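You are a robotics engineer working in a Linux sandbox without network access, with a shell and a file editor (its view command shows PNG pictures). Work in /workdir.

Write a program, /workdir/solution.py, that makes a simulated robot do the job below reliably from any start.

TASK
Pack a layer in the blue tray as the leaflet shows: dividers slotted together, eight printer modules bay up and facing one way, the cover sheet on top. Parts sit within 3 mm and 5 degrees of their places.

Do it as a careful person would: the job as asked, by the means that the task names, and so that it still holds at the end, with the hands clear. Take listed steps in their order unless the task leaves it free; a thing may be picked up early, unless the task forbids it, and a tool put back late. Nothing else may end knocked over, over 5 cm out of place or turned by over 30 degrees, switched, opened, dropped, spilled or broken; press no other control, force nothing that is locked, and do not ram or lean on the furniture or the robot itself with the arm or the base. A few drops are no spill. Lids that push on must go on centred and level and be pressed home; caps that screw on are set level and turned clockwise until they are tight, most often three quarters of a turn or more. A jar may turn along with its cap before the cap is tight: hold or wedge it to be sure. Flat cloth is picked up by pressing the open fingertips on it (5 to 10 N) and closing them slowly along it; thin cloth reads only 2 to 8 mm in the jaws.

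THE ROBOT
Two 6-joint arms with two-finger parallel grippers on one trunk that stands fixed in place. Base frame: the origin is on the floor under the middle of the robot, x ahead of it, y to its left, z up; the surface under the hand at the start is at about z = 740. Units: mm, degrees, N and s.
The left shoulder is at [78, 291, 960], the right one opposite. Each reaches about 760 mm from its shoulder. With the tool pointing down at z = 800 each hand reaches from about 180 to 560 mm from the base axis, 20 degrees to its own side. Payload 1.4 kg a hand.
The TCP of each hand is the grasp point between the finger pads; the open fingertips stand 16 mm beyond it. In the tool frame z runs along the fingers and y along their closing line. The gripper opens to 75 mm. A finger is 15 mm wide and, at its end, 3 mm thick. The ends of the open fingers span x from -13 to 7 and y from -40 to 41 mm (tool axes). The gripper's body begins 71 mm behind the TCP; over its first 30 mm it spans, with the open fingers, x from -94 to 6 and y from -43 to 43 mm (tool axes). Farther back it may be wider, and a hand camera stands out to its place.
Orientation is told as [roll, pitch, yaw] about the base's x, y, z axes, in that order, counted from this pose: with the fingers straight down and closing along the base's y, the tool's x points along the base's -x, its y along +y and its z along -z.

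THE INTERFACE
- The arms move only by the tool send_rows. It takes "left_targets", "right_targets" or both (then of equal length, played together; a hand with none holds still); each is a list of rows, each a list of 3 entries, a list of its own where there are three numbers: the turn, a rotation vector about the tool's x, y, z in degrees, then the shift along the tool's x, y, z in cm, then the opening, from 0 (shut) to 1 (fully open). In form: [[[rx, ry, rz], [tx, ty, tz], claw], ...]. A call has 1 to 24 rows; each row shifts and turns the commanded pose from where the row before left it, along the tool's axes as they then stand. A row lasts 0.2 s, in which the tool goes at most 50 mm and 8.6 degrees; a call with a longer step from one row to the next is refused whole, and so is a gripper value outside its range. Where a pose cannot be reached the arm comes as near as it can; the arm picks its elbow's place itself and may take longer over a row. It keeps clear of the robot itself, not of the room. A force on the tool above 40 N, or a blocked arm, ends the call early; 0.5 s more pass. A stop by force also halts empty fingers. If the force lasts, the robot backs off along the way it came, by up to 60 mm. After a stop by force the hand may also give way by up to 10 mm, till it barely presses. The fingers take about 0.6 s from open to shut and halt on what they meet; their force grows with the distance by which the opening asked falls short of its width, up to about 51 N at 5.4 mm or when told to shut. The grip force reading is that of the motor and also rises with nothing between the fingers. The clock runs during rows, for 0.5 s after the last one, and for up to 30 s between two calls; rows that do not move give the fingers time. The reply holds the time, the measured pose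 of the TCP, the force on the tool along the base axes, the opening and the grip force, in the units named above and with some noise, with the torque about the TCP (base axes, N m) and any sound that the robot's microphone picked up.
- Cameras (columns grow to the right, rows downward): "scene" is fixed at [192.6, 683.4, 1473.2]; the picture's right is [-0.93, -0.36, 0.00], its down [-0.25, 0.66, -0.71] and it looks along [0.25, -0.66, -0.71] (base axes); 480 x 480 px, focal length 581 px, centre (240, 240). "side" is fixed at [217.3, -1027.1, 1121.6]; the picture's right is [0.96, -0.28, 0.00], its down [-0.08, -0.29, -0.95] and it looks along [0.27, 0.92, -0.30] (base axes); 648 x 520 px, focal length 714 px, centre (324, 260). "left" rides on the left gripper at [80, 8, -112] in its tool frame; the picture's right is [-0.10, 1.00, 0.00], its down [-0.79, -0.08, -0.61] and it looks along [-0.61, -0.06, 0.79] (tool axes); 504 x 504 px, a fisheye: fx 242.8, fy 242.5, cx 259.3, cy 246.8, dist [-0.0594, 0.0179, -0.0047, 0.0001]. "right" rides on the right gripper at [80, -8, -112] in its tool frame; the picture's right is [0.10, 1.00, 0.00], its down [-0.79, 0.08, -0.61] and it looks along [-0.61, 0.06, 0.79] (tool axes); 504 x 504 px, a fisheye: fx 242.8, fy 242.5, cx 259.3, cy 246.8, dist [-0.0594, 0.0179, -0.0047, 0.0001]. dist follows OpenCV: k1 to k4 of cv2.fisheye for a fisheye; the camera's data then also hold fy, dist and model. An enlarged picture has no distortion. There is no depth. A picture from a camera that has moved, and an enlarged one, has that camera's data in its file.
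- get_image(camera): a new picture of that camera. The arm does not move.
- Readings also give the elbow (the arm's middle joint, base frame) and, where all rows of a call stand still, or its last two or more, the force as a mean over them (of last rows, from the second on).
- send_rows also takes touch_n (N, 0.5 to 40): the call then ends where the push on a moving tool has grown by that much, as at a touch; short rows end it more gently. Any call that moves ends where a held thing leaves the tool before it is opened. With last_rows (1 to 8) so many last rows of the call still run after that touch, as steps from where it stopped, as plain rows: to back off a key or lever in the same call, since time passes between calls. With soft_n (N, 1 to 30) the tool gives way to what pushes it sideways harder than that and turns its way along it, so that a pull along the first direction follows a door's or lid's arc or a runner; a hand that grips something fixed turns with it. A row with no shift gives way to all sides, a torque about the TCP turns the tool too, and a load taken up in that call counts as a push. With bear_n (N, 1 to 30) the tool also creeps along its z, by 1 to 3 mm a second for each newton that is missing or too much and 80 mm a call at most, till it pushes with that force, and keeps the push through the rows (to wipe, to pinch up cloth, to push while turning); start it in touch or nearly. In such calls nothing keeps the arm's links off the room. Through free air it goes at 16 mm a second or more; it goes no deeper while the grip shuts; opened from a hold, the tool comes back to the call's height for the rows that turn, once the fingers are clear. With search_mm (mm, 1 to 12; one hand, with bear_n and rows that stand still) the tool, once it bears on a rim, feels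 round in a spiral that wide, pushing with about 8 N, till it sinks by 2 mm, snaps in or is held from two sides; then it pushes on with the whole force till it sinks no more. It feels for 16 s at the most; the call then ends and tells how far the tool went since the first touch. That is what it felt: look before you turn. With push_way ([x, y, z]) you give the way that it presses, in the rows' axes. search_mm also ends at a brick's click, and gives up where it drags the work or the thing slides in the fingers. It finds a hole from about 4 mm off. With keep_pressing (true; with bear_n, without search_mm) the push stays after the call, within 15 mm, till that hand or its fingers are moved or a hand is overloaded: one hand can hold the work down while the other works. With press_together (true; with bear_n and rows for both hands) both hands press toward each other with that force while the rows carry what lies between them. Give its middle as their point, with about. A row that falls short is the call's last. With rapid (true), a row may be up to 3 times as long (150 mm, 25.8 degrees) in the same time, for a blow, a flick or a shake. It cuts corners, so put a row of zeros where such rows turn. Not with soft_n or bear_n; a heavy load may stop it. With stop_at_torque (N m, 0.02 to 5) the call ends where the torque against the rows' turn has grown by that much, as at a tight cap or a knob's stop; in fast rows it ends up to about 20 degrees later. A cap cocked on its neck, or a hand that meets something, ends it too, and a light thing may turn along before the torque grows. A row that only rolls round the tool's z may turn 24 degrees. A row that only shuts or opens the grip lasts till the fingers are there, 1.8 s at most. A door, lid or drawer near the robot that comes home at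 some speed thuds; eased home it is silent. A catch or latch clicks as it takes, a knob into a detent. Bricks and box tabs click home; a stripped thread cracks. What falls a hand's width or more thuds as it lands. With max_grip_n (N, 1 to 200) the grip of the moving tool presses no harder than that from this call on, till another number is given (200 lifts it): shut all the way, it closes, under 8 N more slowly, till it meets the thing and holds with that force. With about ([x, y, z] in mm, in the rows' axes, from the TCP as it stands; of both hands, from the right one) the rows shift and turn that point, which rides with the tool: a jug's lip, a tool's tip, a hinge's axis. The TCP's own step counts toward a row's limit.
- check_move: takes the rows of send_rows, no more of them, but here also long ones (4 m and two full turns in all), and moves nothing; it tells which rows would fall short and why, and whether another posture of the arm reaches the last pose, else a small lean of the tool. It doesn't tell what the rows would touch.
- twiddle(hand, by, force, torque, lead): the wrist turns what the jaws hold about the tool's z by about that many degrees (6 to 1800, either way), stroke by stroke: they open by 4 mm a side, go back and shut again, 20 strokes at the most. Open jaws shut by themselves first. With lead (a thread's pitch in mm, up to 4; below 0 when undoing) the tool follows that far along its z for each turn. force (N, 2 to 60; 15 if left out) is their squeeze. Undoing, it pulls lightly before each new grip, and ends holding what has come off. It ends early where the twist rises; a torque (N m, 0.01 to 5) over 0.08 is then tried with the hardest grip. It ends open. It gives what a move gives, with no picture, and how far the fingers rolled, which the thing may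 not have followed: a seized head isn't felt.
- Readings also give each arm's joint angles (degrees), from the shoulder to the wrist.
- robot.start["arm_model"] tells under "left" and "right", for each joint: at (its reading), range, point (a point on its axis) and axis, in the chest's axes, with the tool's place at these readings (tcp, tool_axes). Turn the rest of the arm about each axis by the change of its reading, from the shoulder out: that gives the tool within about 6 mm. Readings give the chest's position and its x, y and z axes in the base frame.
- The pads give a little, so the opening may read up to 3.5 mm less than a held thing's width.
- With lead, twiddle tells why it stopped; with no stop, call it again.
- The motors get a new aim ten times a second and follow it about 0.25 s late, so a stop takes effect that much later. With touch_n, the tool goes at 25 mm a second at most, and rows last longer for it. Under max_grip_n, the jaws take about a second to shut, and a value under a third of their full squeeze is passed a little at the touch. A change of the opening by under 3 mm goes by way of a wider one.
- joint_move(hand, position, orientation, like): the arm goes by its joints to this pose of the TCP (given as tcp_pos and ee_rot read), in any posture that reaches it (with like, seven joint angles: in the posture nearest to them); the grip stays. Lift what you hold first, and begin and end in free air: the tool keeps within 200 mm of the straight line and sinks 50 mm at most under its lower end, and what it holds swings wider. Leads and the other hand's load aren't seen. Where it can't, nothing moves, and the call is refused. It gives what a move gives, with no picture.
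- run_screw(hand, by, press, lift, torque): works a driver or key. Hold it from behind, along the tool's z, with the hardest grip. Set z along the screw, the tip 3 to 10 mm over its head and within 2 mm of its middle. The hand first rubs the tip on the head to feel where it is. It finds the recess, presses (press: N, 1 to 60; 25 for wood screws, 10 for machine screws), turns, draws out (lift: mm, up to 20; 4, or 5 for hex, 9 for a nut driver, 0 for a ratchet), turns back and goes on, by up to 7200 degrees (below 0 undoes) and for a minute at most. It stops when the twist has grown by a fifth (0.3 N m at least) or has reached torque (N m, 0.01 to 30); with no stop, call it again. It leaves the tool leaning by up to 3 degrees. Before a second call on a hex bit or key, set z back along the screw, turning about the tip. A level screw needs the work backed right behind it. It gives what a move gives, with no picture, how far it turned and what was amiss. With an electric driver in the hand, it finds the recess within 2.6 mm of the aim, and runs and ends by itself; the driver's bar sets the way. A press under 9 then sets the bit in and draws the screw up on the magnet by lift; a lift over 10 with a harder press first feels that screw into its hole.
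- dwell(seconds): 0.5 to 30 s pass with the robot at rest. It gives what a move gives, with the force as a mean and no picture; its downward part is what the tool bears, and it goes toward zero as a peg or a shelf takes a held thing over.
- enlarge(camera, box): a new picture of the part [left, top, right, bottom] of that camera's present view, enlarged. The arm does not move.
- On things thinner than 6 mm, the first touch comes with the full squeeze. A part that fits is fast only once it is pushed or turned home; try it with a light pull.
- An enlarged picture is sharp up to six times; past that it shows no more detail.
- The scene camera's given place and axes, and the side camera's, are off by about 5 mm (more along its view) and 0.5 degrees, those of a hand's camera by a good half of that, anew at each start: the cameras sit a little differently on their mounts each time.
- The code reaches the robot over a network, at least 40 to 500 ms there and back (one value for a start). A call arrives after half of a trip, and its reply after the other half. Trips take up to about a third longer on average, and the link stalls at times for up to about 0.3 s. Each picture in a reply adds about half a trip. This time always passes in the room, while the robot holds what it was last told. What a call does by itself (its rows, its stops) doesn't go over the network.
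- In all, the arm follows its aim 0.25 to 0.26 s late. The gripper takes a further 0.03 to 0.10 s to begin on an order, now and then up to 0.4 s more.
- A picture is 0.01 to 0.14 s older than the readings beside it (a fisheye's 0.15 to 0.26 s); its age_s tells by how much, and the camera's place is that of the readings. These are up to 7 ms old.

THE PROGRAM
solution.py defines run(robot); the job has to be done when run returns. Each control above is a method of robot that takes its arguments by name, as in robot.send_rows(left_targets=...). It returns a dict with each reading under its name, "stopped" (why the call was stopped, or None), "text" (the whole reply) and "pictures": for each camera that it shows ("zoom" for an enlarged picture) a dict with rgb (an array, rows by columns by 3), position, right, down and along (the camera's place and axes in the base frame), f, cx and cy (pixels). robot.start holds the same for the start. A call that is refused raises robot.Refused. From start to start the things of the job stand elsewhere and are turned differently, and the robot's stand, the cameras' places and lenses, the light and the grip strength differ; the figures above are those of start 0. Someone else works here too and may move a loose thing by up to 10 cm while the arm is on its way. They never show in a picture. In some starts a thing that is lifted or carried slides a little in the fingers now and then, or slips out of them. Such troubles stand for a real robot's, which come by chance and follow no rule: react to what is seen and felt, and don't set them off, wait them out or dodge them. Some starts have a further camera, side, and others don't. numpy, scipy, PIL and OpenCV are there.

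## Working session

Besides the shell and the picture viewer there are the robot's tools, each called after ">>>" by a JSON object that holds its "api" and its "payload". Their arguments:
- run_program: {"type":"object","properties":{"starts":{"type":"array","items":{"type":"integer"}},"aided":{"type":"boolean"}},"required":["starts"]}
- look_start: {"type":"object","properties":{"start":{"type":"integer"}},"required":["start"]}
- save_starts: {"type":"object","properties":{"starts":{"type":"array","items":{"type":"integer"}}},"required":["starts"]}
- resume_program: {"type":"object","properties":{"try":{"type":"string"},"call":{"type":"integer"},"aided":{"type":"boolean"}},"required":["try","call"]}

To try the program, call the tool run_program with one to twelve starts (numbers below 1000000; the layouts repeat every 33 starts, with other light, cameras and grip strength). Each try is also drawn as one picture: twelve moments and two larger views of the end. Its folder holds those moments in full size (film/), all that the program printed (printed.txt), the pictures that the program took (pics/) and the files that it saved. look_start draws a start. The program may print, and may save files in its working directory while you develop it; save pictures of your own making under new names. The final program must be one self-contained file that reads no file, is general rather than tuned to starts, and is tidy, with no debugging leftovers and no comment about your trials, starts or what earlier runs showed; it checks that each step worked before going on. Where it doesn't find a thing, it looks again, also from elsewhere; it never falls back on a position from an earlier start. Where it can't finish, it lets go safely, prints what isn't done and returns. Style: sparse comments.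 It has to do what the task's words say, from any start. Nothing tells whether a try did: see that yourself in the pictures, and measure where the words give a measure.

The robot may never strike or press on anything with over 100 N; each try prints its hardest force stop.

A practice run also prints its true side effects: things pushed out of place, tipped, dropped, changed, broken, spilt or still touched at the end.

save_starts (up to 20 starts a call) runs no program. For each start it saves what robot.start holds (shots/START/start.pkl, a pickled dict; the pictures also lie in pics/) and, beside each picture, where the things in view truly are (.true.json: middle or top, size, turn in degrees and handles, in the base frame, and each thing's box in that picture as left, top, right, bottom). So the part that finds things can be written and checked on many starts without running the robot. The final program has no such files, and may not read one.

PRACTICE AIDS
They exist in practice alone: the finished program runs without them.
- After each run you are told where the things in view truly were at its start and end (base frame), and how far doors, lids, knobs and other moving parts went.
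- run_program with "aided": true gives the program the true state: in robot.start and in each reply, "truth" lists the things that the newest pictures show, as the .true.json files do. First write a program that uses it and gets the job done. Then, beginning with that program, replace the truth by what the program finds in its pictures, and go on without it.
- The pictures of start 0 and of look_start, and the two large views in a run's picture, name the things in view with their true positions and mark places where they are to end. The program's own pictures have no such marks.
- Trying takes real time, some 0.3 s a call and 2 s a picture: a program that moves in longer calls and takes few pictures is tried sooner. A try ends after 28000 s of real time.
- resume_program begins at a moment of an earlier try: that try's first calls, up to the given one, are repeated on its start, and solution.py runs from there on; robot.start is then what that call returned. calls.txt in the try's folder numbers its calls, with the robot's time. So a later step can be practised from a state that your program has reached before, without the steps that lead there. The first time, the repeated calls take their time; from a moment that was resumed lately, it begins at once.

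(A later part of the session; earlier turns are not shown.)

View /workdir/m.png

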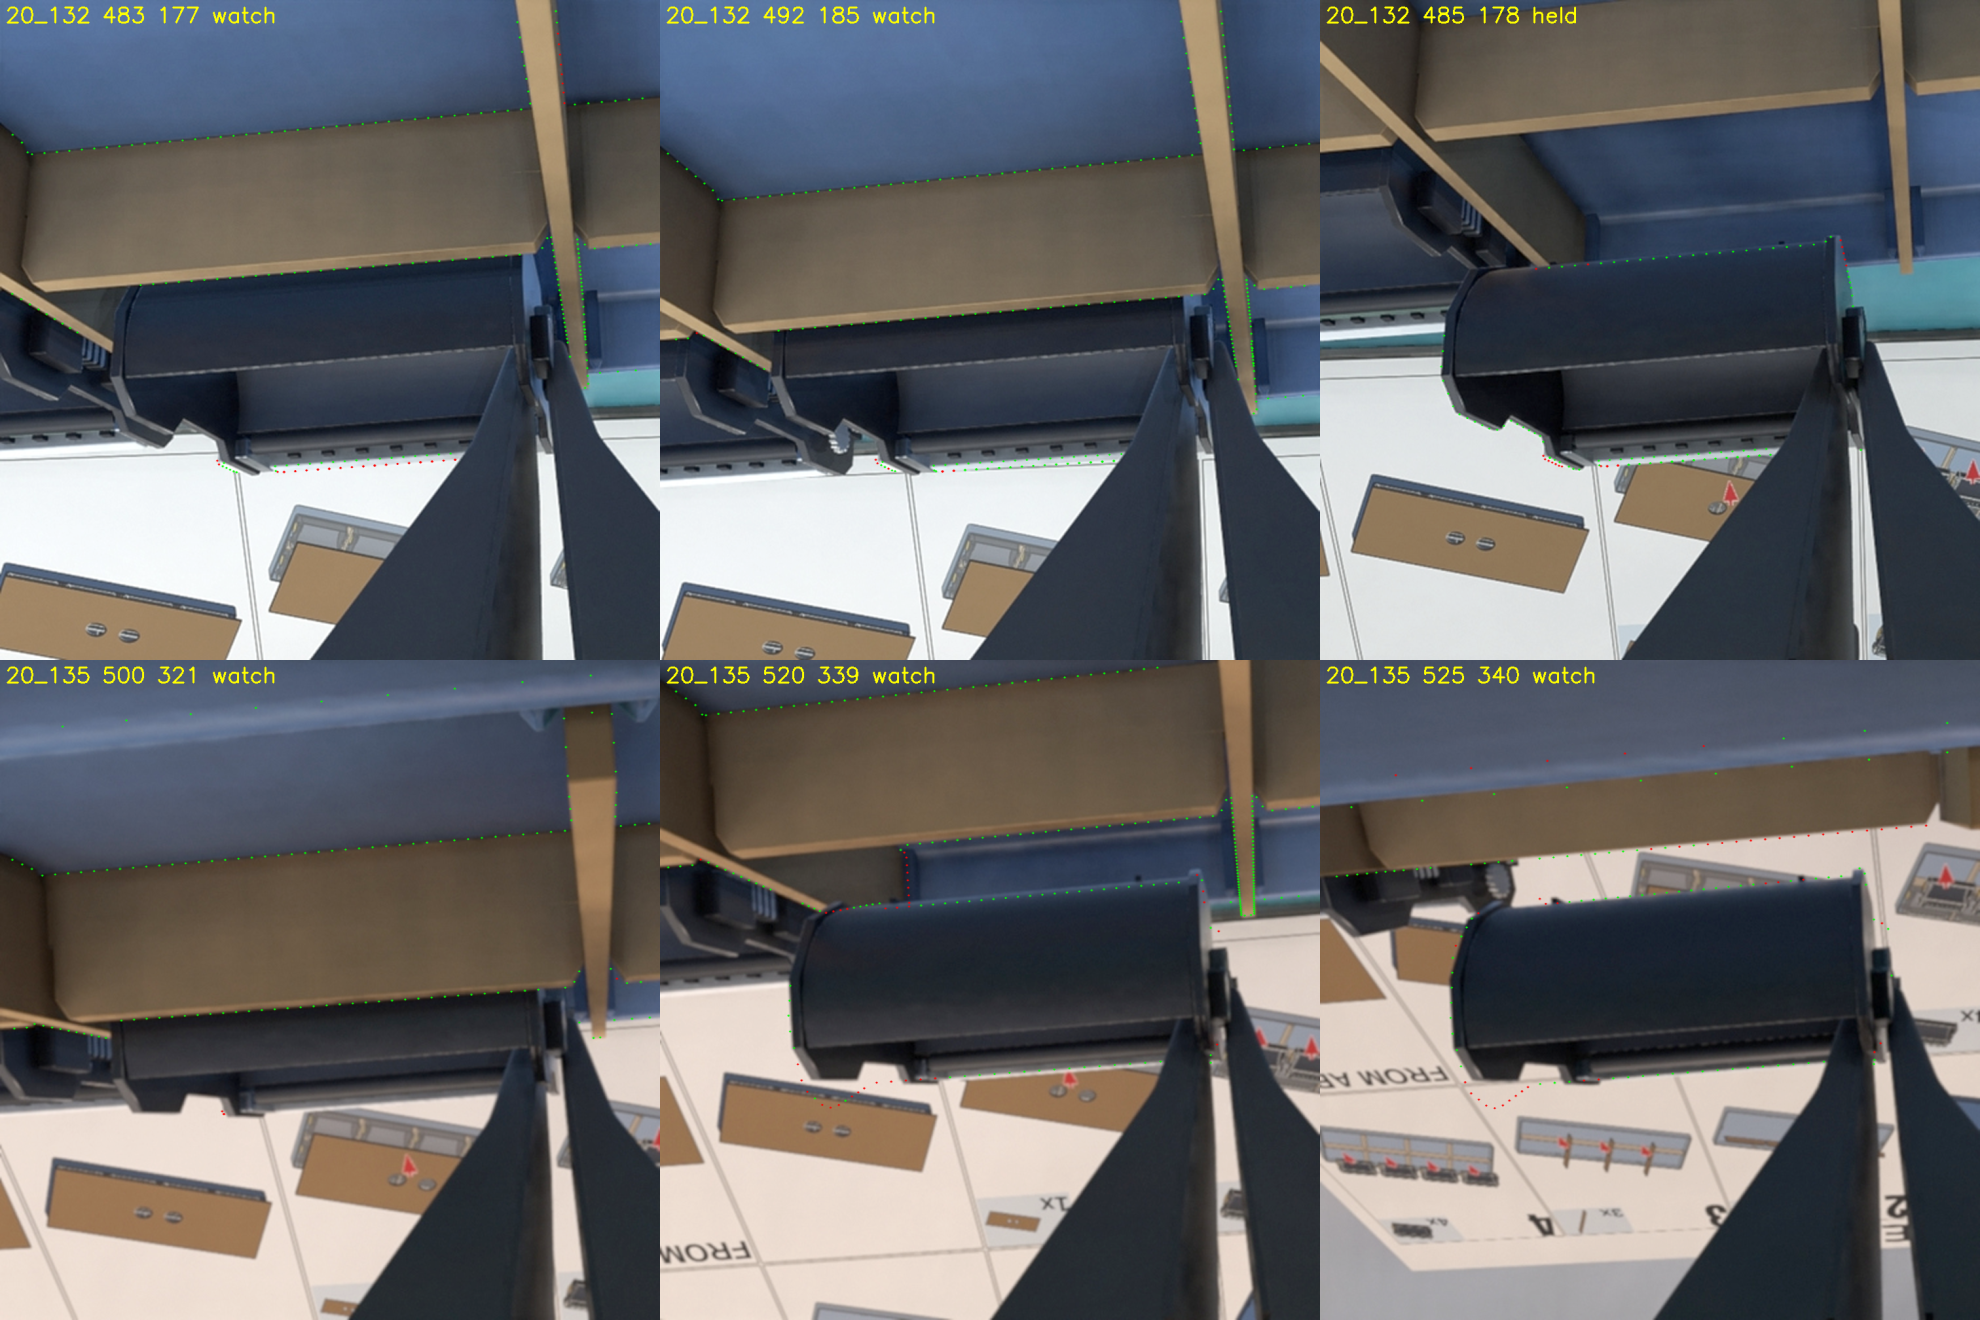

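```bash
cd /workdir && for s in 138 154 156 159 163; do echo == $s; ./lg 20 $s 'STEP module 1' 500 | grep -B3 'tray was lost' | head -9; done
```

```text
== 138
[328 451] vantage right 300 62 -178.01
[331 456] held [33.63 -4.14 9.2] [-0.03 -0.18 -0.11 0.41 -0.05 -0.36] [0.76 0.93 0.96]
[337 468] watch [1.28 -0.27 7.16 0.76 -0.2 -0.36] in hand [-0.06 -0.1 -0.16 0.53 -0. 0.01] [0.58 0.91 0.96] [0.2 0.96 0.98]
[337 468] TROUBLE fill_cell (0,) the tray was lost from sight
--
[349 487] vantage right 300 62 -177.87
[352 491] held [33.6 -4.23 9.28] [0.07 0.14 0.13 -0.57 0.09 0.08] [0.84 0.94 0.96]
[360 505] watch [1.25 -1.48 3.78 0.6 -0.09 -0.71] in hand [-0.02 -0.12 -0.18 0.59 -0.02 0.02] [0.66 0.91 0.96] [0.13 0.95 0.97]
[360 505] TROUBLE fill_cell (0,) the tray was lost from sight
== 154
[440 582] held [3.03 18.58 6.76] [0.66 0.28 -1.35 0.81 -0.11 0.58] [0.68 0.92 0.81]
[444 589] held [3.19 18.76 7.42] [-0.13 0.11 -1.36 2.18 0.1 0.13] [0.97 0.95 0.94]
[448 594] watch [-0.49 -0.59 4.01 0.28 0.6 -0.12] in hand [-0.03 0.28 0.19 0.81 0.58 -0.02] [0.96 0.96 0.85] [0.39 0.94 0.75]
[448 594] TROUBLE fill_cell (2,) the tray was lost from sight
--
[457 606] watch [0.41 -3.64 2.89 -0.11 0.57 -0.08] in hand [-0.07 0.24 0.17 0.65 0.52 -0.05] [0.96 0.96 0.85] [0.81 0.73 0.89]
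[463 612] watch [-0.38 2.08 0.85 1.4 0.74 -0.12] in hand [-0.03 0.29 0.22 0.8 0.56 -0.02] [0.96 0.96 0.85] [0.53 0.97 0.85]
[466 614] watch [0.96 0.47 3.42 -0.37 0.05 -0.19] in hand [-0.03 0.26 0.2 0.74 0.53 -0.02] [0.96 0.96 0.85] [0.27 0.96 0.73]
[466 614] TROUBLE fill_cell (2,) the tray was lost from sight
== 156
[422 581] vantage left 300 54 134.2
[425 586] held [-33.04 -10.54 7.02] [-0.43 -0.61 0.01 0.25 0.35 0.28] [0.97 0.98 0.98]
[431 596] watch [1.38 4.65 7.53 -0.24 0.04 0.01] in hand [0.03 0.05 -0.04 -0.22 0.06 -0.17] [0.93 0.97 0.98] [0.98 0.28 0.79]
[431 596] TROUBLE fill_cell (3,) the tray was lost from sight
--
[442 616] vantage left 300 54 134.19
[445 621] held [-33.02 -10.46 6.83] [-0.06 -0.14 0.15 0.2 0.08 0.18] [0.97 0.96 0.97]
[450 630] watch [4.13 4.71 10.09 -0.21 -0.97 -0.39] in hand [0.32 0.19 0.34 -0.02 -0.77 -0.1] [0.93 0.97 0.98] [0.98 0.18 0.59]
[450 630] TROUBLE fill_cell (3,) the tray was lost from sight
== 159
[732 1062] vantage right 300 62 -177.92
[737 1071] held [33.26 -5.15 9.37] [0.18 -0.14 -0.3 0.61 0. 0.14] [0.93 0.95 0.97]
[743 1080] watch [-0.33 -1.07 3.33 -0.77 -0.18 0.02] in hand [-0.03 0.05 0.09 -0.48 -0.06 0.08] [0.66 0.94 0.98] [0.25 0.97 0.98]
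[743 1080] TROUBLE fill_cell (4,) the tray was lost from sight
--
[747 1086] held [33.17 -4.97 9.26] [0.12 -0.19 0.01 0.44 0.04 -0.17] [0.92 0.96 0.98]
[751 1092] watch [2.17 -0.46 2.86 -0.69 -0.22 -0.29] in hand [-0.07 0.02 0.06 -0.44 -0.03 0.16] [0.74 0.94 0.98] [0.77 0.94 0.94]
[756 1098] watch [-0.24 0.62 0.57 -0.37 0.41 0.04] in hand [-0.02 0.02 0.02 -0.23 -0.11 0.08] [0.74 0.93 0.97] [0.24 0.94 0.93]
[756 1098] TROUBLE fill_cell (4,) the tray was lost from sight
== 163
[369 515] vantage left 300 40 123.61
[374 523] held [-33.47 -7.83 8.3] [0.02 0.07 -0.48 0.14 0.34 0.14] [0.68 0.81 0.76]
[378 528] watch [0.95 0.59 5.29 0.77 -0.17 -0.31] in hand [-0.01 -0.06 -0.14 0.29 -0.02 -0.04] [0.85 0.94 0.99] [0.11 0.87 0.67]
[378 528] TROUBLE fill_cell (3,) the tray was lost from sight
--
[385 542] vantage left 300 40 123.55
[390 551] held [-33.16 -7.37 8.07] [-0.32 -0.62 0.1 -0.63 0.43 -0.25] [0.7 0.86 0.82]
[394 557] watch [-0.13 1.84 5.21 0.5 -0.32 0.04] in hand [0.01 -0.04 -0.14 0.37 -0.24 -0.04] [0.85 0.94 0.98] [0.27 0.93 0.82]
[394 557] TROUBLE fill_cell (3,) the tray was lost from sight
```

```bash
cd /workdir && wc -l dev/*.py && cat dev/modules.py
```

```text
   335 dev/arm.py
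    62 dev/ba_mod.py
    32 dev/base0.py
    39 dev/base1.py
    25 dev/cellfit.py
    16 dev/coverfit.py
    46 dev/dbg.py
   173 dev/eyes.py
    74 dev/find.py
    84 dev/fitmod.py
    15 dev/fstat.py
    21 dev/heldfit.py
   202 dev/job.py
    19 dev/k0.py
   200 dev/kin.py
    23 dev/kinerr.py
    34 dev/kinfit.py
     8 dev/layouts.py
    17 dev/lk.py
    90 dev/log.py
    39 dev/loosefit.py
    65 dev/mock.py
   392 dev/modules.py
    16 dev/mv.py
    40 dev/plan0.py
    41 dev/refine.py
    86 dev/shapes.py
    22 dev/stripfit.py
   254 dev/strips.py
    28 dev/survfit.py
    14 dev/t.py
   265 dev/vis.py
    49 dev/x1.py
    18 dev/x3.py
  2844 total
from strips import *  # dev

CELLS = [frame([x, y, 20]) for y in (35, -35) for x in (123, 41, -41, -123)]
TIPPED, BAR = frame([0, 9, -16], rx(-24)) @ frame([0, -9, 16]), np.array([0, 23, 14.8])
LOOKOUTS = ((430, 190), (660, 150), (330, -60), (280, 250), (620, 350), (620, -10), (430, 380), (240, 60))
FLOOR_MIDDLE, FLOOR_REACH, FLOOR_CELL = np.array([500.0, 50.0]), 550, 5.0
# The walls of a module that can be pinched: the way each faces, its distance from the middle, its thickness, its cost.
WALLS = ((0, 33.3, 3.5, 0), (180, 33.3, 3.5, 0), (90, 18.8, 15.0, 3), (270, 27.8, 1.6, 8))
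PATIENT = (12, 8, 5, 5, 3, 3, 1.8, 1.2)

Grip = collections.namedtuple("Grip", "held taken thickness cost")
Move = collections.namedtuple("Move", "cost arm module grip")


def module_grips(height, leans):
    """Pinches of a wall down to a height, as held and as taken: taken at a lean, the module swings into line."""
    grips = []
    for wall, heading, tilt, lean in itertools.product(WALLS, (1, -1), (-15, 0, 10, 20, 30, 38, 44, 49), leans):
        angle, distance, thickness, cost = wall
        along = -8.5 * math.cos(math.radians(angle)) - heading * (4.3 - 0.2 * tilt)
        tip = frame(R=rz(angle)) @ frame([distance, along, height + 5.5 * abs(math.sin(math.radians(tilt)))])
        tool = pinch([0, 0, 0], 90 * heading, tilt)
        cost += 0.1 * abs(tilt - 10) + 0.5 * max(tilt - 38, 0) + 0.5 * lean
        grips.append(Grip(tip @ tool, tip @ frame([0, 0, -lean / 14], ry(lean)) @ tool, thickness, cost))
    return grips


CELL_GRIPS, RELAY_GRIPS = module_grips(5.5, (0,)), module_grips(1.5, (0, 15, 30, 42, 52, 60))


def restings(T, eye):
    """The poses on the table, upright and tipped on its head, in which a module's white bar shows where it does at T."""
    sight = apply(T, BAR) - eye
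    for rest in (np.eye(4), TIPPED):
        pose = frame([0, 0, TABLE + 17], rz(yaw_of(T))) @ rest
        bar = apply(pose, BAR)
        yield frame(eye + sight * (bar[2] - eye[2]) / sight[2] - bar) @ pose


def hand_points(opening):
    """Points on the fingers, the hand's body and its camera."""
    rings = ((16, -7, 3), (3, -18, 5), (-10, -30, 8), (-32, -50, 17), (-60, -94, 27))
    points = [box((back, (back + 5) / 2, 5), np.outer((-1, 1), (opening / 2, opening / 2 + thick)).ravel(), (z,))
              for z, back, thick in rings]
    body = [box((-96, -44, 8), (-50, 0, 50), (-66, -100)), box((-82, -6), (-38, 38), (-170, -240)),
            box((40, 72, 100), (-22, 22), (-134, -106))]
    return np.vstack(points + body)


class Modules(Dividers):
    """Brings the modules to their cells, by way of a free spot on the table where one grip cannot do it."""

    def __init__(self, robot):
        super().__init__(robot)
        self.packed, self.verdicts, self.pinched = {}, [0] * len(CELLS), None
        size = round(2 * FLOOR_REACH / FLOOR_CELL) + 1
        self.floor, self.mapped = np.zeros((2, size, size), np.uint8)
        self.headroom = np.full((size, size), 99.0)

    @property
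    def modules(self):
        return [b for b in self.things if b.shape is MODULE]

    @property
    def loose(self):
        return [b for b in self.modules if b not in self.packed.values()]

    def grid(self, points):
        index = np.round((points[..., :2] - FLOOR_MIDDLE + FLOOR_REACH) / FLOOR_CELL).astype(int)
        return tuple(np.clip(index, 0, len(self.floor) - 1).T[::-1])

    def map_floor(self, arm, view):
        """Notes where the table is bare, and how far each spot is from tall things at the back of it."""
        maps, _ = overhead(view, arm.riders, FLOOR_MIDDLE, FLOOR_REACH, TABLE, FLOOR_CELL)
        self.floor |= maps["mat"] + maps["tan"] + maps["blue"] > 0.6
        self.mapped |= maps["seen"] > 0
        for module in self.modules:
            row, column = self.grid(module.world[:3, 3])
            cv2.circle(self.floor, (int(column), int(row)), 10, 1, -1)
        tall = cv2.morphologyEx(self.mapped & (1 - self.floor), cv2.MORPH_OPEN, np.ones((8, 8), np.uint8))
        tall[:, :self.grid(self.tray.pose[:3, 3])[1]] = 0
        self.headroom = np.minimum(cv2.distanceTransform(1 - tall, cv2.DIST_L2, 3), 20) * FLOOR_CELL

    def fit_module(self, views, module, guesses, free, radii, least, tag=""):
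        """Tells whether a module fits; a weak fit is tried to either side too, as grey brackets mimic the bar's ends."""
        if not self.choose(views, module, guesses, free, radii, 0.7 * least, 0.8, tag):
            return False
        if module.score < 0.8 and free[module][0] > 1:
            self.choose(views, module, [module.pose @ frame([x, 0, 0]) for x in (4, -4)], free, FINE, module.score, 0.8, tag)
        return module.score > least

    def sight_loose(self, arm, module):
        """Fits a module that rests on the table, where it was or near there."""
        view, eye, start = arm.picture(module.corners, 0.12), arm.camera.world[:3, 3], module.pose

        def guesses():
            yield start
            yield from restings(start, eye)
            yield from restings(self.search(arm, view, MODULE, TABLE + 30, start[:2, 3], 30)[0][1], eye)
            yield from restings(start @ frame(BAR, rz(180)) @ frame(-BAR), eye)
        return self.fit_module([view], module, guesses(), {module: (8, 8, 4, 6, 5, 8)}, PATIENT, 0.56, "module")

    def sight_in_tray(self, arm, module):
        """Fits a module in the tray: as seated, by its white parts, or else as lying askew."""
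        views = [arm.picture(), arm.picture(module.corners, 0.1)]
        start, seated, around = module.pose, level(module.pose, 20), {self.tray: flat(3, 1), arm.hand: HAND_SIGMA}
        module.shaded = True
        if self.fit_module(views, module, [seated], {module: (3, 3, 0.3, 0.5, 0.5, 4), **around}, NEAR[1:], 0.62, "packed"):
            return True
        module.shaded, module.pose = False, start
        leans = [seated @ twist([0, 0, 8, a, b, 0]) for a, b in ((18, 0), (-18, 0), (0, 16), (0, -16))]
        return self.fit_module(views, module, [start] + leans, {module: (6, 6, 6, 9, 9, 9), **around}, PATIENT, 0.65, "askew")

    def sight_held(self, arm, others=()):
        """Finds how the module sits in the fingers, between whose pads it can slide and swing."""
        module = arm.held
        view, start, across = arm.picture(module.corners, 0.12), module.pose, np.abs(module.pose[1, :3])
        slides = [TIPS @ twist([x, 0, z, 0, swing, 0]) @ inv(TIPS) @ start
                  for x, z, swing in ((0, 0, 0), (0, 4, 0), (0, 0, 16), (0, 0, -16), (8, 0, 0), (-8, 0, 0))]
        module.shaded = False
        if (self.fit_module([view], module, slides, {module: np.r_[4 - 3.5 * across, 3 + 4 * across]}, NEAR, 0.55, "held")
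                or self.fit_module([view], module, [start, *others], {module: (5, 5, 5, 9, 9, 9)}, PATIENT, 0.6, "loosely")):
            note("   held", apply(inv(module.pose), TIPS[:3, 3]), untwist(inv(start) @ module.pose), module.shares)  # dev
            if MODULE.distance(apply(inv(module.pose), [[0, 0, 13]]))[0] < 5:
                self.pinched = module.pose
                return
        module.pose = start
        arm.put_back()
        raise Trouble("a module does not sit in the fingers as it should")

    def survey(self, places=(), least=1):
        """Looks for the loose modules afresh, from one place after another till all are accounted for."""
        lost = [b for b in self.loose if b not in (self.left.held, self.right.held)]
        self.things = [b for b in self.things if b not in lost]
        for count, (x, y) in enumerate([*places, *LOOKOUTS], 1):
            arm = self.left if y > -20 else self.right
            self.vantage(arm, np.array([x, y, TABLE]), 360, 58)
            view = arm.picture()
            for merit, T in self.search(arm, view, MODULE, TABLE + 30, (x, y), 290, 12):
                sight = apply(inv(arm.camera.world), T[:3, 3])
                if merit > 0.72 and np.abs(sight[:2]).max() < 1.15 * sight[2] and T[1, 3] > self.tray.pose[1, 3] - 330:
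                    self.consider(arm, Body(MODULE, T))
            self.map_floor(arm, view)
            if len(self.modules) >= len(CELLS) and count >= least:
                return

    def consider(self, arm, module):
        """Takes a close look at what may be a module, and adds it to the known things if it is a new one."""
        def new():
            return all(np.linalg.norm(b.world[:3, 3] - module.world[:3, 3]) > 42 for b in self.modules)
        if np.all(np.abs(apply(inv(self.tray.pose), module.pose[:3, 3])[:2]) < (170, 75)):
            module.put_on(self.tray)
        if not new(): return  # dev
        if new() and (self.sight_in_tray if module.on else self.sight_loose)(arm, module) and new():
            self.things.append(module)
        note("candidate", module.world[:2, 3], module in self.things, module.score, math.degrees(math.acos(module.pose[2, 2])), versus(module, "printer"))  # dev

    def obstacles(self, *ignored):
        bodies = [b for b in self.things if b not in ignored and b.on not in (self.left.hand, self.right.hand)]
        frames = np.array([inv(b.world @ frame(b.shape.bounds.mean(0))) for b in bodies] + [np.eye(4)])
        return frames, np.array([np.ptp(b.shape.bounds, axis=0) / 2 for b in bodies] + [(2000, 2000, TABLE)])

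    def around(self, module, in_tray):
        """What the hand has to keep clear of when it takes or leaves a module."""
        return self.obstacles(module, *[b for b in self.things if in_tray and b.shape in (TRAY, LONG, SHORT)])

    def strain(self, arm, T, opening, obstacles):
        """The cost of a tool pose, for nearness to the arm's limits and to other things."""
        if margin(ik(arm.side, T)) < 0:
            return np.inf
        points, (frames, halves) = apply(T, hand_points(opening)), obstacles
        local = points @ frames[:, :3, :3].transpose(0, 2, 1) + frames[:, None, :3, 3]
        clearance = (np.abs(local) - halves[:, None]).max(2).min()
        room = comfort(arm, T, arm.above(T)) if clearance > 2.5 else -1
        if room < 3.5:
            return np.inf
        cramped = self.headroom[self.grid(points[points[:, 2] < TABLE + 125])].min() < 8
        return 0.8 * max(15 - room, 0) + 2 * max(8 - room, 0) + 2 * max(9 - clearance, 0) + 25 * cramped

    def endings(self, index, module=None):
        """The ways in which an arm can hold a module in a cell."""
        obstacles, cell = self.around(module, True), self.tray.pose @ CELLS[index]
        options = [(arm, grip) for arm in self.arms for grip in CELL_GRIPS]
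        moves = [Move(grip.cost + self.strain(arm, cell @ grip.held, grip.thickness + 5, obstacles), arm, None, grip)
                 for arm, grip in options]
        return sorted((m for m in moves if m.cost < np.inf), key=lambda m: m.cost)

    def takings(self, module, pose, moves):
        """Those of the moves that can begin with the module at a pose, with that cost added."""
        obstacles, gap = self.around(module, module.on is self.tray), 8 if module.on is self.tray else 20
        moves = [m._replace(module=module, cost=m.cost + self.strain(m.arm, pose @ m.grip.taken, m.grip.thickness + gap, obstacles))
                 for m in moves]
        return sorted((m for m in moves if m.cost < np.inf), key=lambda m: m.cost)

    def free_spots(self, module):
        """Bare places between the arms, the handiest first."""
        bare = cv2.distanceTransform(self.floor, cv2.DIST_L2, 3) * FLOOR_CELL
        points = box(np.arange(250, 560, 15), np.arange(-200, 330, 15), (TABLE + 16.5,))
        frames, halves = self.obstacles(module)
        local = points @ frames[:-1, :3, :3].transpose(0, 2, 1) + frames[:-1, None, :3, 3]
        room = np.linalg.norm(np.maximum(np.abs(local) - halves[:-1, None], 0)[..., :2], axis=2).min(0)
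        cost = np.linalg.norm(points[:, :2] - [350, -20], axis=1) + 4 * np.maximum(75 - room, 0)
        spots = []
        for i in np.argsort(cost):
            if room[i] > 54 and bare[self.grid(points[i])] > 36 and all(np.linalg.norm(points[i] - s) > 50 for s in spots):
                spots.append(points[i])
        return spots[:8]

    def plan_relay(self, beginnings, endings):
        """The best of these moves of one module to a free spot from which one of the endings can take it."""
        module, best = beginnings[0].module, (np.inf, None, None)
        obstacles, probe = self.around(module, False), module.on
        module.on = None
        for rank, spot in enumerate(self.free_spots(module)):
            for yaw in range(0, 360, 20):
                place = frame(spot, rz(yaw))
                onward = min([m.cost for m in self.takings(module, place, endings)] + [90 + abs(wrap(yaw + 70)) / 10]) + 1.5 * rank
                for move in beginnings:
                    if onward + move.cost < best[0]:
                        cost = onward + move.cost + self.strain(move.arm, place @ move.grip.held, move.grip.thickness + 12, obstacles)
                        best = min(best, (cost, move, place), key=lambda option: option[0])
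        module.on = probe
        return best

    def plan_move(self, index):
        """The next move toward filling a cell, and the place where it leaves the module."""
        cell, misplaced = Body(None, CELLS[index], self.tray), self.packed.get(index)
        endings = self.endings(index, misplaced)
        if not endings:
            raise Trouble("a cell is out of reach")
        arm = next((arm for arm in self.arms if arm.held), None)
        if arm:
            move = Move(0, arm, arm.held, Grip(inv(arm.held.pose), None, arm.width, 0))
            if self.strain(arm, cell.world @ move.grip.held, arm.width + 5, self.around(arm.held, True)) < np.inf:
                return move, cell
            direct, groups = [], [[move]]
        else:
            modules = [misplaced] if misplaced else [b for b in self.loose if b.on] or self.loose
            direct = sorted((m for b in modules for m in self.takings(b, b.world, endings)[:1]), key=lambda m: m.cost)
            if direct and direct[0].cost < endings[0].cost + 25:
                return direct[0], cell
            options = [Move(grip.cost, arm, None, grip) for arm in self.arms for grip in RELAY_GRIPS]
            groups = sorted(filter(None, (self.takings(b, b.world, options)[:24] for b in modules)), key=lambda g: g[0].cost)
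        for group in groups:
            cost, move, place = self.plan_relay(group, endings[:10])
            if direct and direct[0].cost < cost + 15:
                break
            if move:
                return move, Body(None, place)
        if direct:
            return direct[0], cell
        raise Trouble("no module can be brought to its cell")

    def forget(self, module):
        self.packed = {i: b for i, b in self.packed.items() if b is not module}

    def find_tray(self, arm):
        """Brings the tray's place up to date; tells whether it was about where it had been."""
        before = self.tray.pose
        if self.relocate(arm, self.tray, TABLE + 22):
            return np.linalg.norm(untwist(inv(before) @ self.tray.pose)) < 15
        self.look_for(arm, self.tray, TABLE + 22, "tray")
        return False

    def hover(self, arm, module, grip, opening):
        """Brings the open fingers over a module, and finds its place from there."""
        for attempt in range(4):
            before = module.world
            arm.travel(arm.above(before @ grip.taken))
            if module.on and not self.find_tray(arm):
                continue
            if not (self.sight_in_tray if module.on else self.sight_loose)(arm, module):
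                if module in self.loose:
                    self.survey([before[:2, 3]])
                break
            note("   at module", untwist(inv(before) @ module.world), module.shares, versus(module, "printer"))  # dev
            if self.strain(arm, module.world @ grip.taken, opening, self.around(module, module.on is not None)) == np.inf:
                raise Trouble("a module needs another grip")
            if np.linalg.norm(untwist(inv(before) @ module.world)) < 14:
                return
        raise Trouble("a module was not where it had been")

    def pick_module(self, arm, module, grip):
        opening = grip.thickness + (8 if module.on else 20)
        arm.jaws(opening)
        self.hover(arm, module, grip, opening)
        T = module.world @ grip.taken
        arm.line(lifted(T, 15))
        arm.trim(lifted(T, 15), gauge(TIPS, (2.5, 1.2 if module.on else 3, 3, 2, 2, 2)), 3)
        arm.line(T, step=6, free=False)
        arm.trim(T, gauge(TIPS, (2.5, 3, 1.2, 2, 2, 2)), 3, free=False)
        miss = untwist(inv(T) @ arm.pose) * [1, 0, 1, 0, 1, 0]
        arm.jaws(0)
        note("   gripped", arm.width, untwist(inv(T) @ arm.pose))  # dev
        if not 0.55 * grip.thickness < arm.width < grip.thickness + 4.5:
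            raise Trouble("a module was missed")
        self.forget(module)
        stood, rise = inv(arm.pose) @ module.world, 32 if module.on else 15
        arm.grasp(module, inv(grip.held @ twist(miss)))
        arm.line(lifted(arm.pose, rise), step=6, free=False)
        self.sight_held(arm, [between(module.pose, stood, s) for s in (0.5, 1)])

    def watch_module(self, arm, cell):
        """The held module's twist from its cell, as new pictures show it; None if it has shifted in the fingers."""
        module = arm.held
        views = [arm.picture(), arm.picture(module.corners, 0.1)]
        module.pose, module.shaded = self.pinched, module.world[2, 3] < TABLE + 36
        self.study(views, {module: (1, 1, 1, 2, 2, 2), self.tray: flat(3, 1), arm.hand: HAND_SIGMA}, NEAR[1:], "watch")
        note("   watch", untwist(inv(cell.world) @ module.world), "in hand", untwist(inv(self.pinched) @ module.pose), module.shares, self.tray.shares)  # dev
        if self.tray.score < 0.45:
            raise Trouble("the tray was lost from sight")
        if module.score > 0.5:
            return untwist(inv(cell.world) @ module.world)
        module.pose = self.pinched

    def put_module(self, arm, place):
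        module = arm.held
        away = module.pose[:3, :2].T @ (module.pose[:3, 3] - TIPS[:3, 3])

        def goal(height):
            return place.world @ frame([*(0.4 * away / np.linalg.norm(away)), height]) @ inv(module.pose)
        for attempt in range(3):
            arm.travel(arm.above(goal(0)))
            if not place.on or self.find_tray(arm):
                break
        self.sight_held(arm)
        if place.on:
            self.lower_into_cell(arm, place, goal)
        else:
            arm.line(goal(12))
            arm.line(goal(-1), step=5, free=False)
        arm.release(arm.width + (6 if place.on else 12), place.on)
        arm.line(lifted(arm.pose, 14), step=5, free=False)
        arm.line(arm.above(arm.pose, 25), free=False)

    def lower_into_cell(self, arm, cell, goal):
        module, inside = arm.held, False
        for attempt in range(4):
            if not inside:
                arm.line(goal(28), step=8, free=not attempt)
                if attempt:
                    self.sight_held(arm)
                    self.watch_module(arm, cell)
                arm.trim(goal(28), gauge(module.pose, (1.2, 1.2, 3, 1.2, 1.2, 1.2)), 3)
            arm.line(goal(4), step=6, free=False)
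            miss = self.watch_module(arm, cell)
            if miss is not None and miss[2] < 11:
                arm.trim(goal(3), gauge(module.pose, (0.6, 0.7, 1.5, 1.0, 1.0, 1.0)), 3, free=False)
                scale = gauge(module.pose, (0.5, 0.6, 0.7, 1, 1, 1))
                arm.nudge(scale @ untwist(inv(arm.pose) @ goal(-0.5)), scale, free=False)
                miss = self.watch_module(arm, cell)
            inside = miss is not None and miss[2] < 6
            if inside and np.linalg.norm(miss[:2]) < 1.4 + 0.2 * attempt and miss[2] < 2.5 and np.abs(miss[3:]).max() < 2.5:
                return
        if not inside:
            raise Trouble("a module does not go into its cell")

    def inspect(self, arm, index):
        """Measures a packed module; one that does not show well keeps its place, unless its cell is bare."""
        module = self.packed[index]
        before = module.pose
        if not self.sight_in_tray(arm, module):
            module.pose = before
            maps, _ = overhead(arm.lens, arm.riders, module.world[:2, 3], 12, TABLE + 26, 3.0)
            note("   unseen", (maps["blue"] + maps["tan"]).mean())  # dev
            if (maps["blue"] + maps["tan"]).mean() > 0.5:
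                self.forget(module)
                self.survey([module.world[:2, 3]])
        note("   packed", index, untwist(inv(CELLS[index]) @ module.pose), "moved", untwist(inv(before) @ module.pose)[:2], module.shares, in_tray("printer"))  # dev

    def sits_well(self, index, allowed=3.0):
        miss = untwist(inv(CELLS[index]) @ self.packed[index].pose)
        return np.linalg.norm(miss[:2]) < allowed and abs(miss[2]) < 2.8 and np.linalg.norm(miss[3:]) < 4.2

    def fill_cell(self, index):
        """Moves modules till the cell holds one that sits well; each correction is judged a little more leniently."""
        for attempt in range(8):
            if index in self.packed:
                self.verdicts[index] += 1
                if self.sits_well(index, min(1.95 + 0.25 * self.verdicts[index], 3.0)) or self.verdicts[index] > 5:
                    return
            elif not self.loose:
                self.survey()
            move, place = self.plan_move(index)
            note("MOVE", index, move.arm.side, "cell" if place.on else "relay", move.cost, move.module.world[:3, 3], yaw_of(move.module.world), "grip", move.grip.thickness, move.grip.cost, place.world[:3, 3])  # dev
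            if move.arm.held is None:
                self.pick_module(move.arm, move.module, move.grip)
            self.put_module(move.arm, place)
            if place.on:
                self.packed[index] = move.module
                self.inspect(move.arm, index)
        raise Trouble("a module does not come to sit in its place")
```

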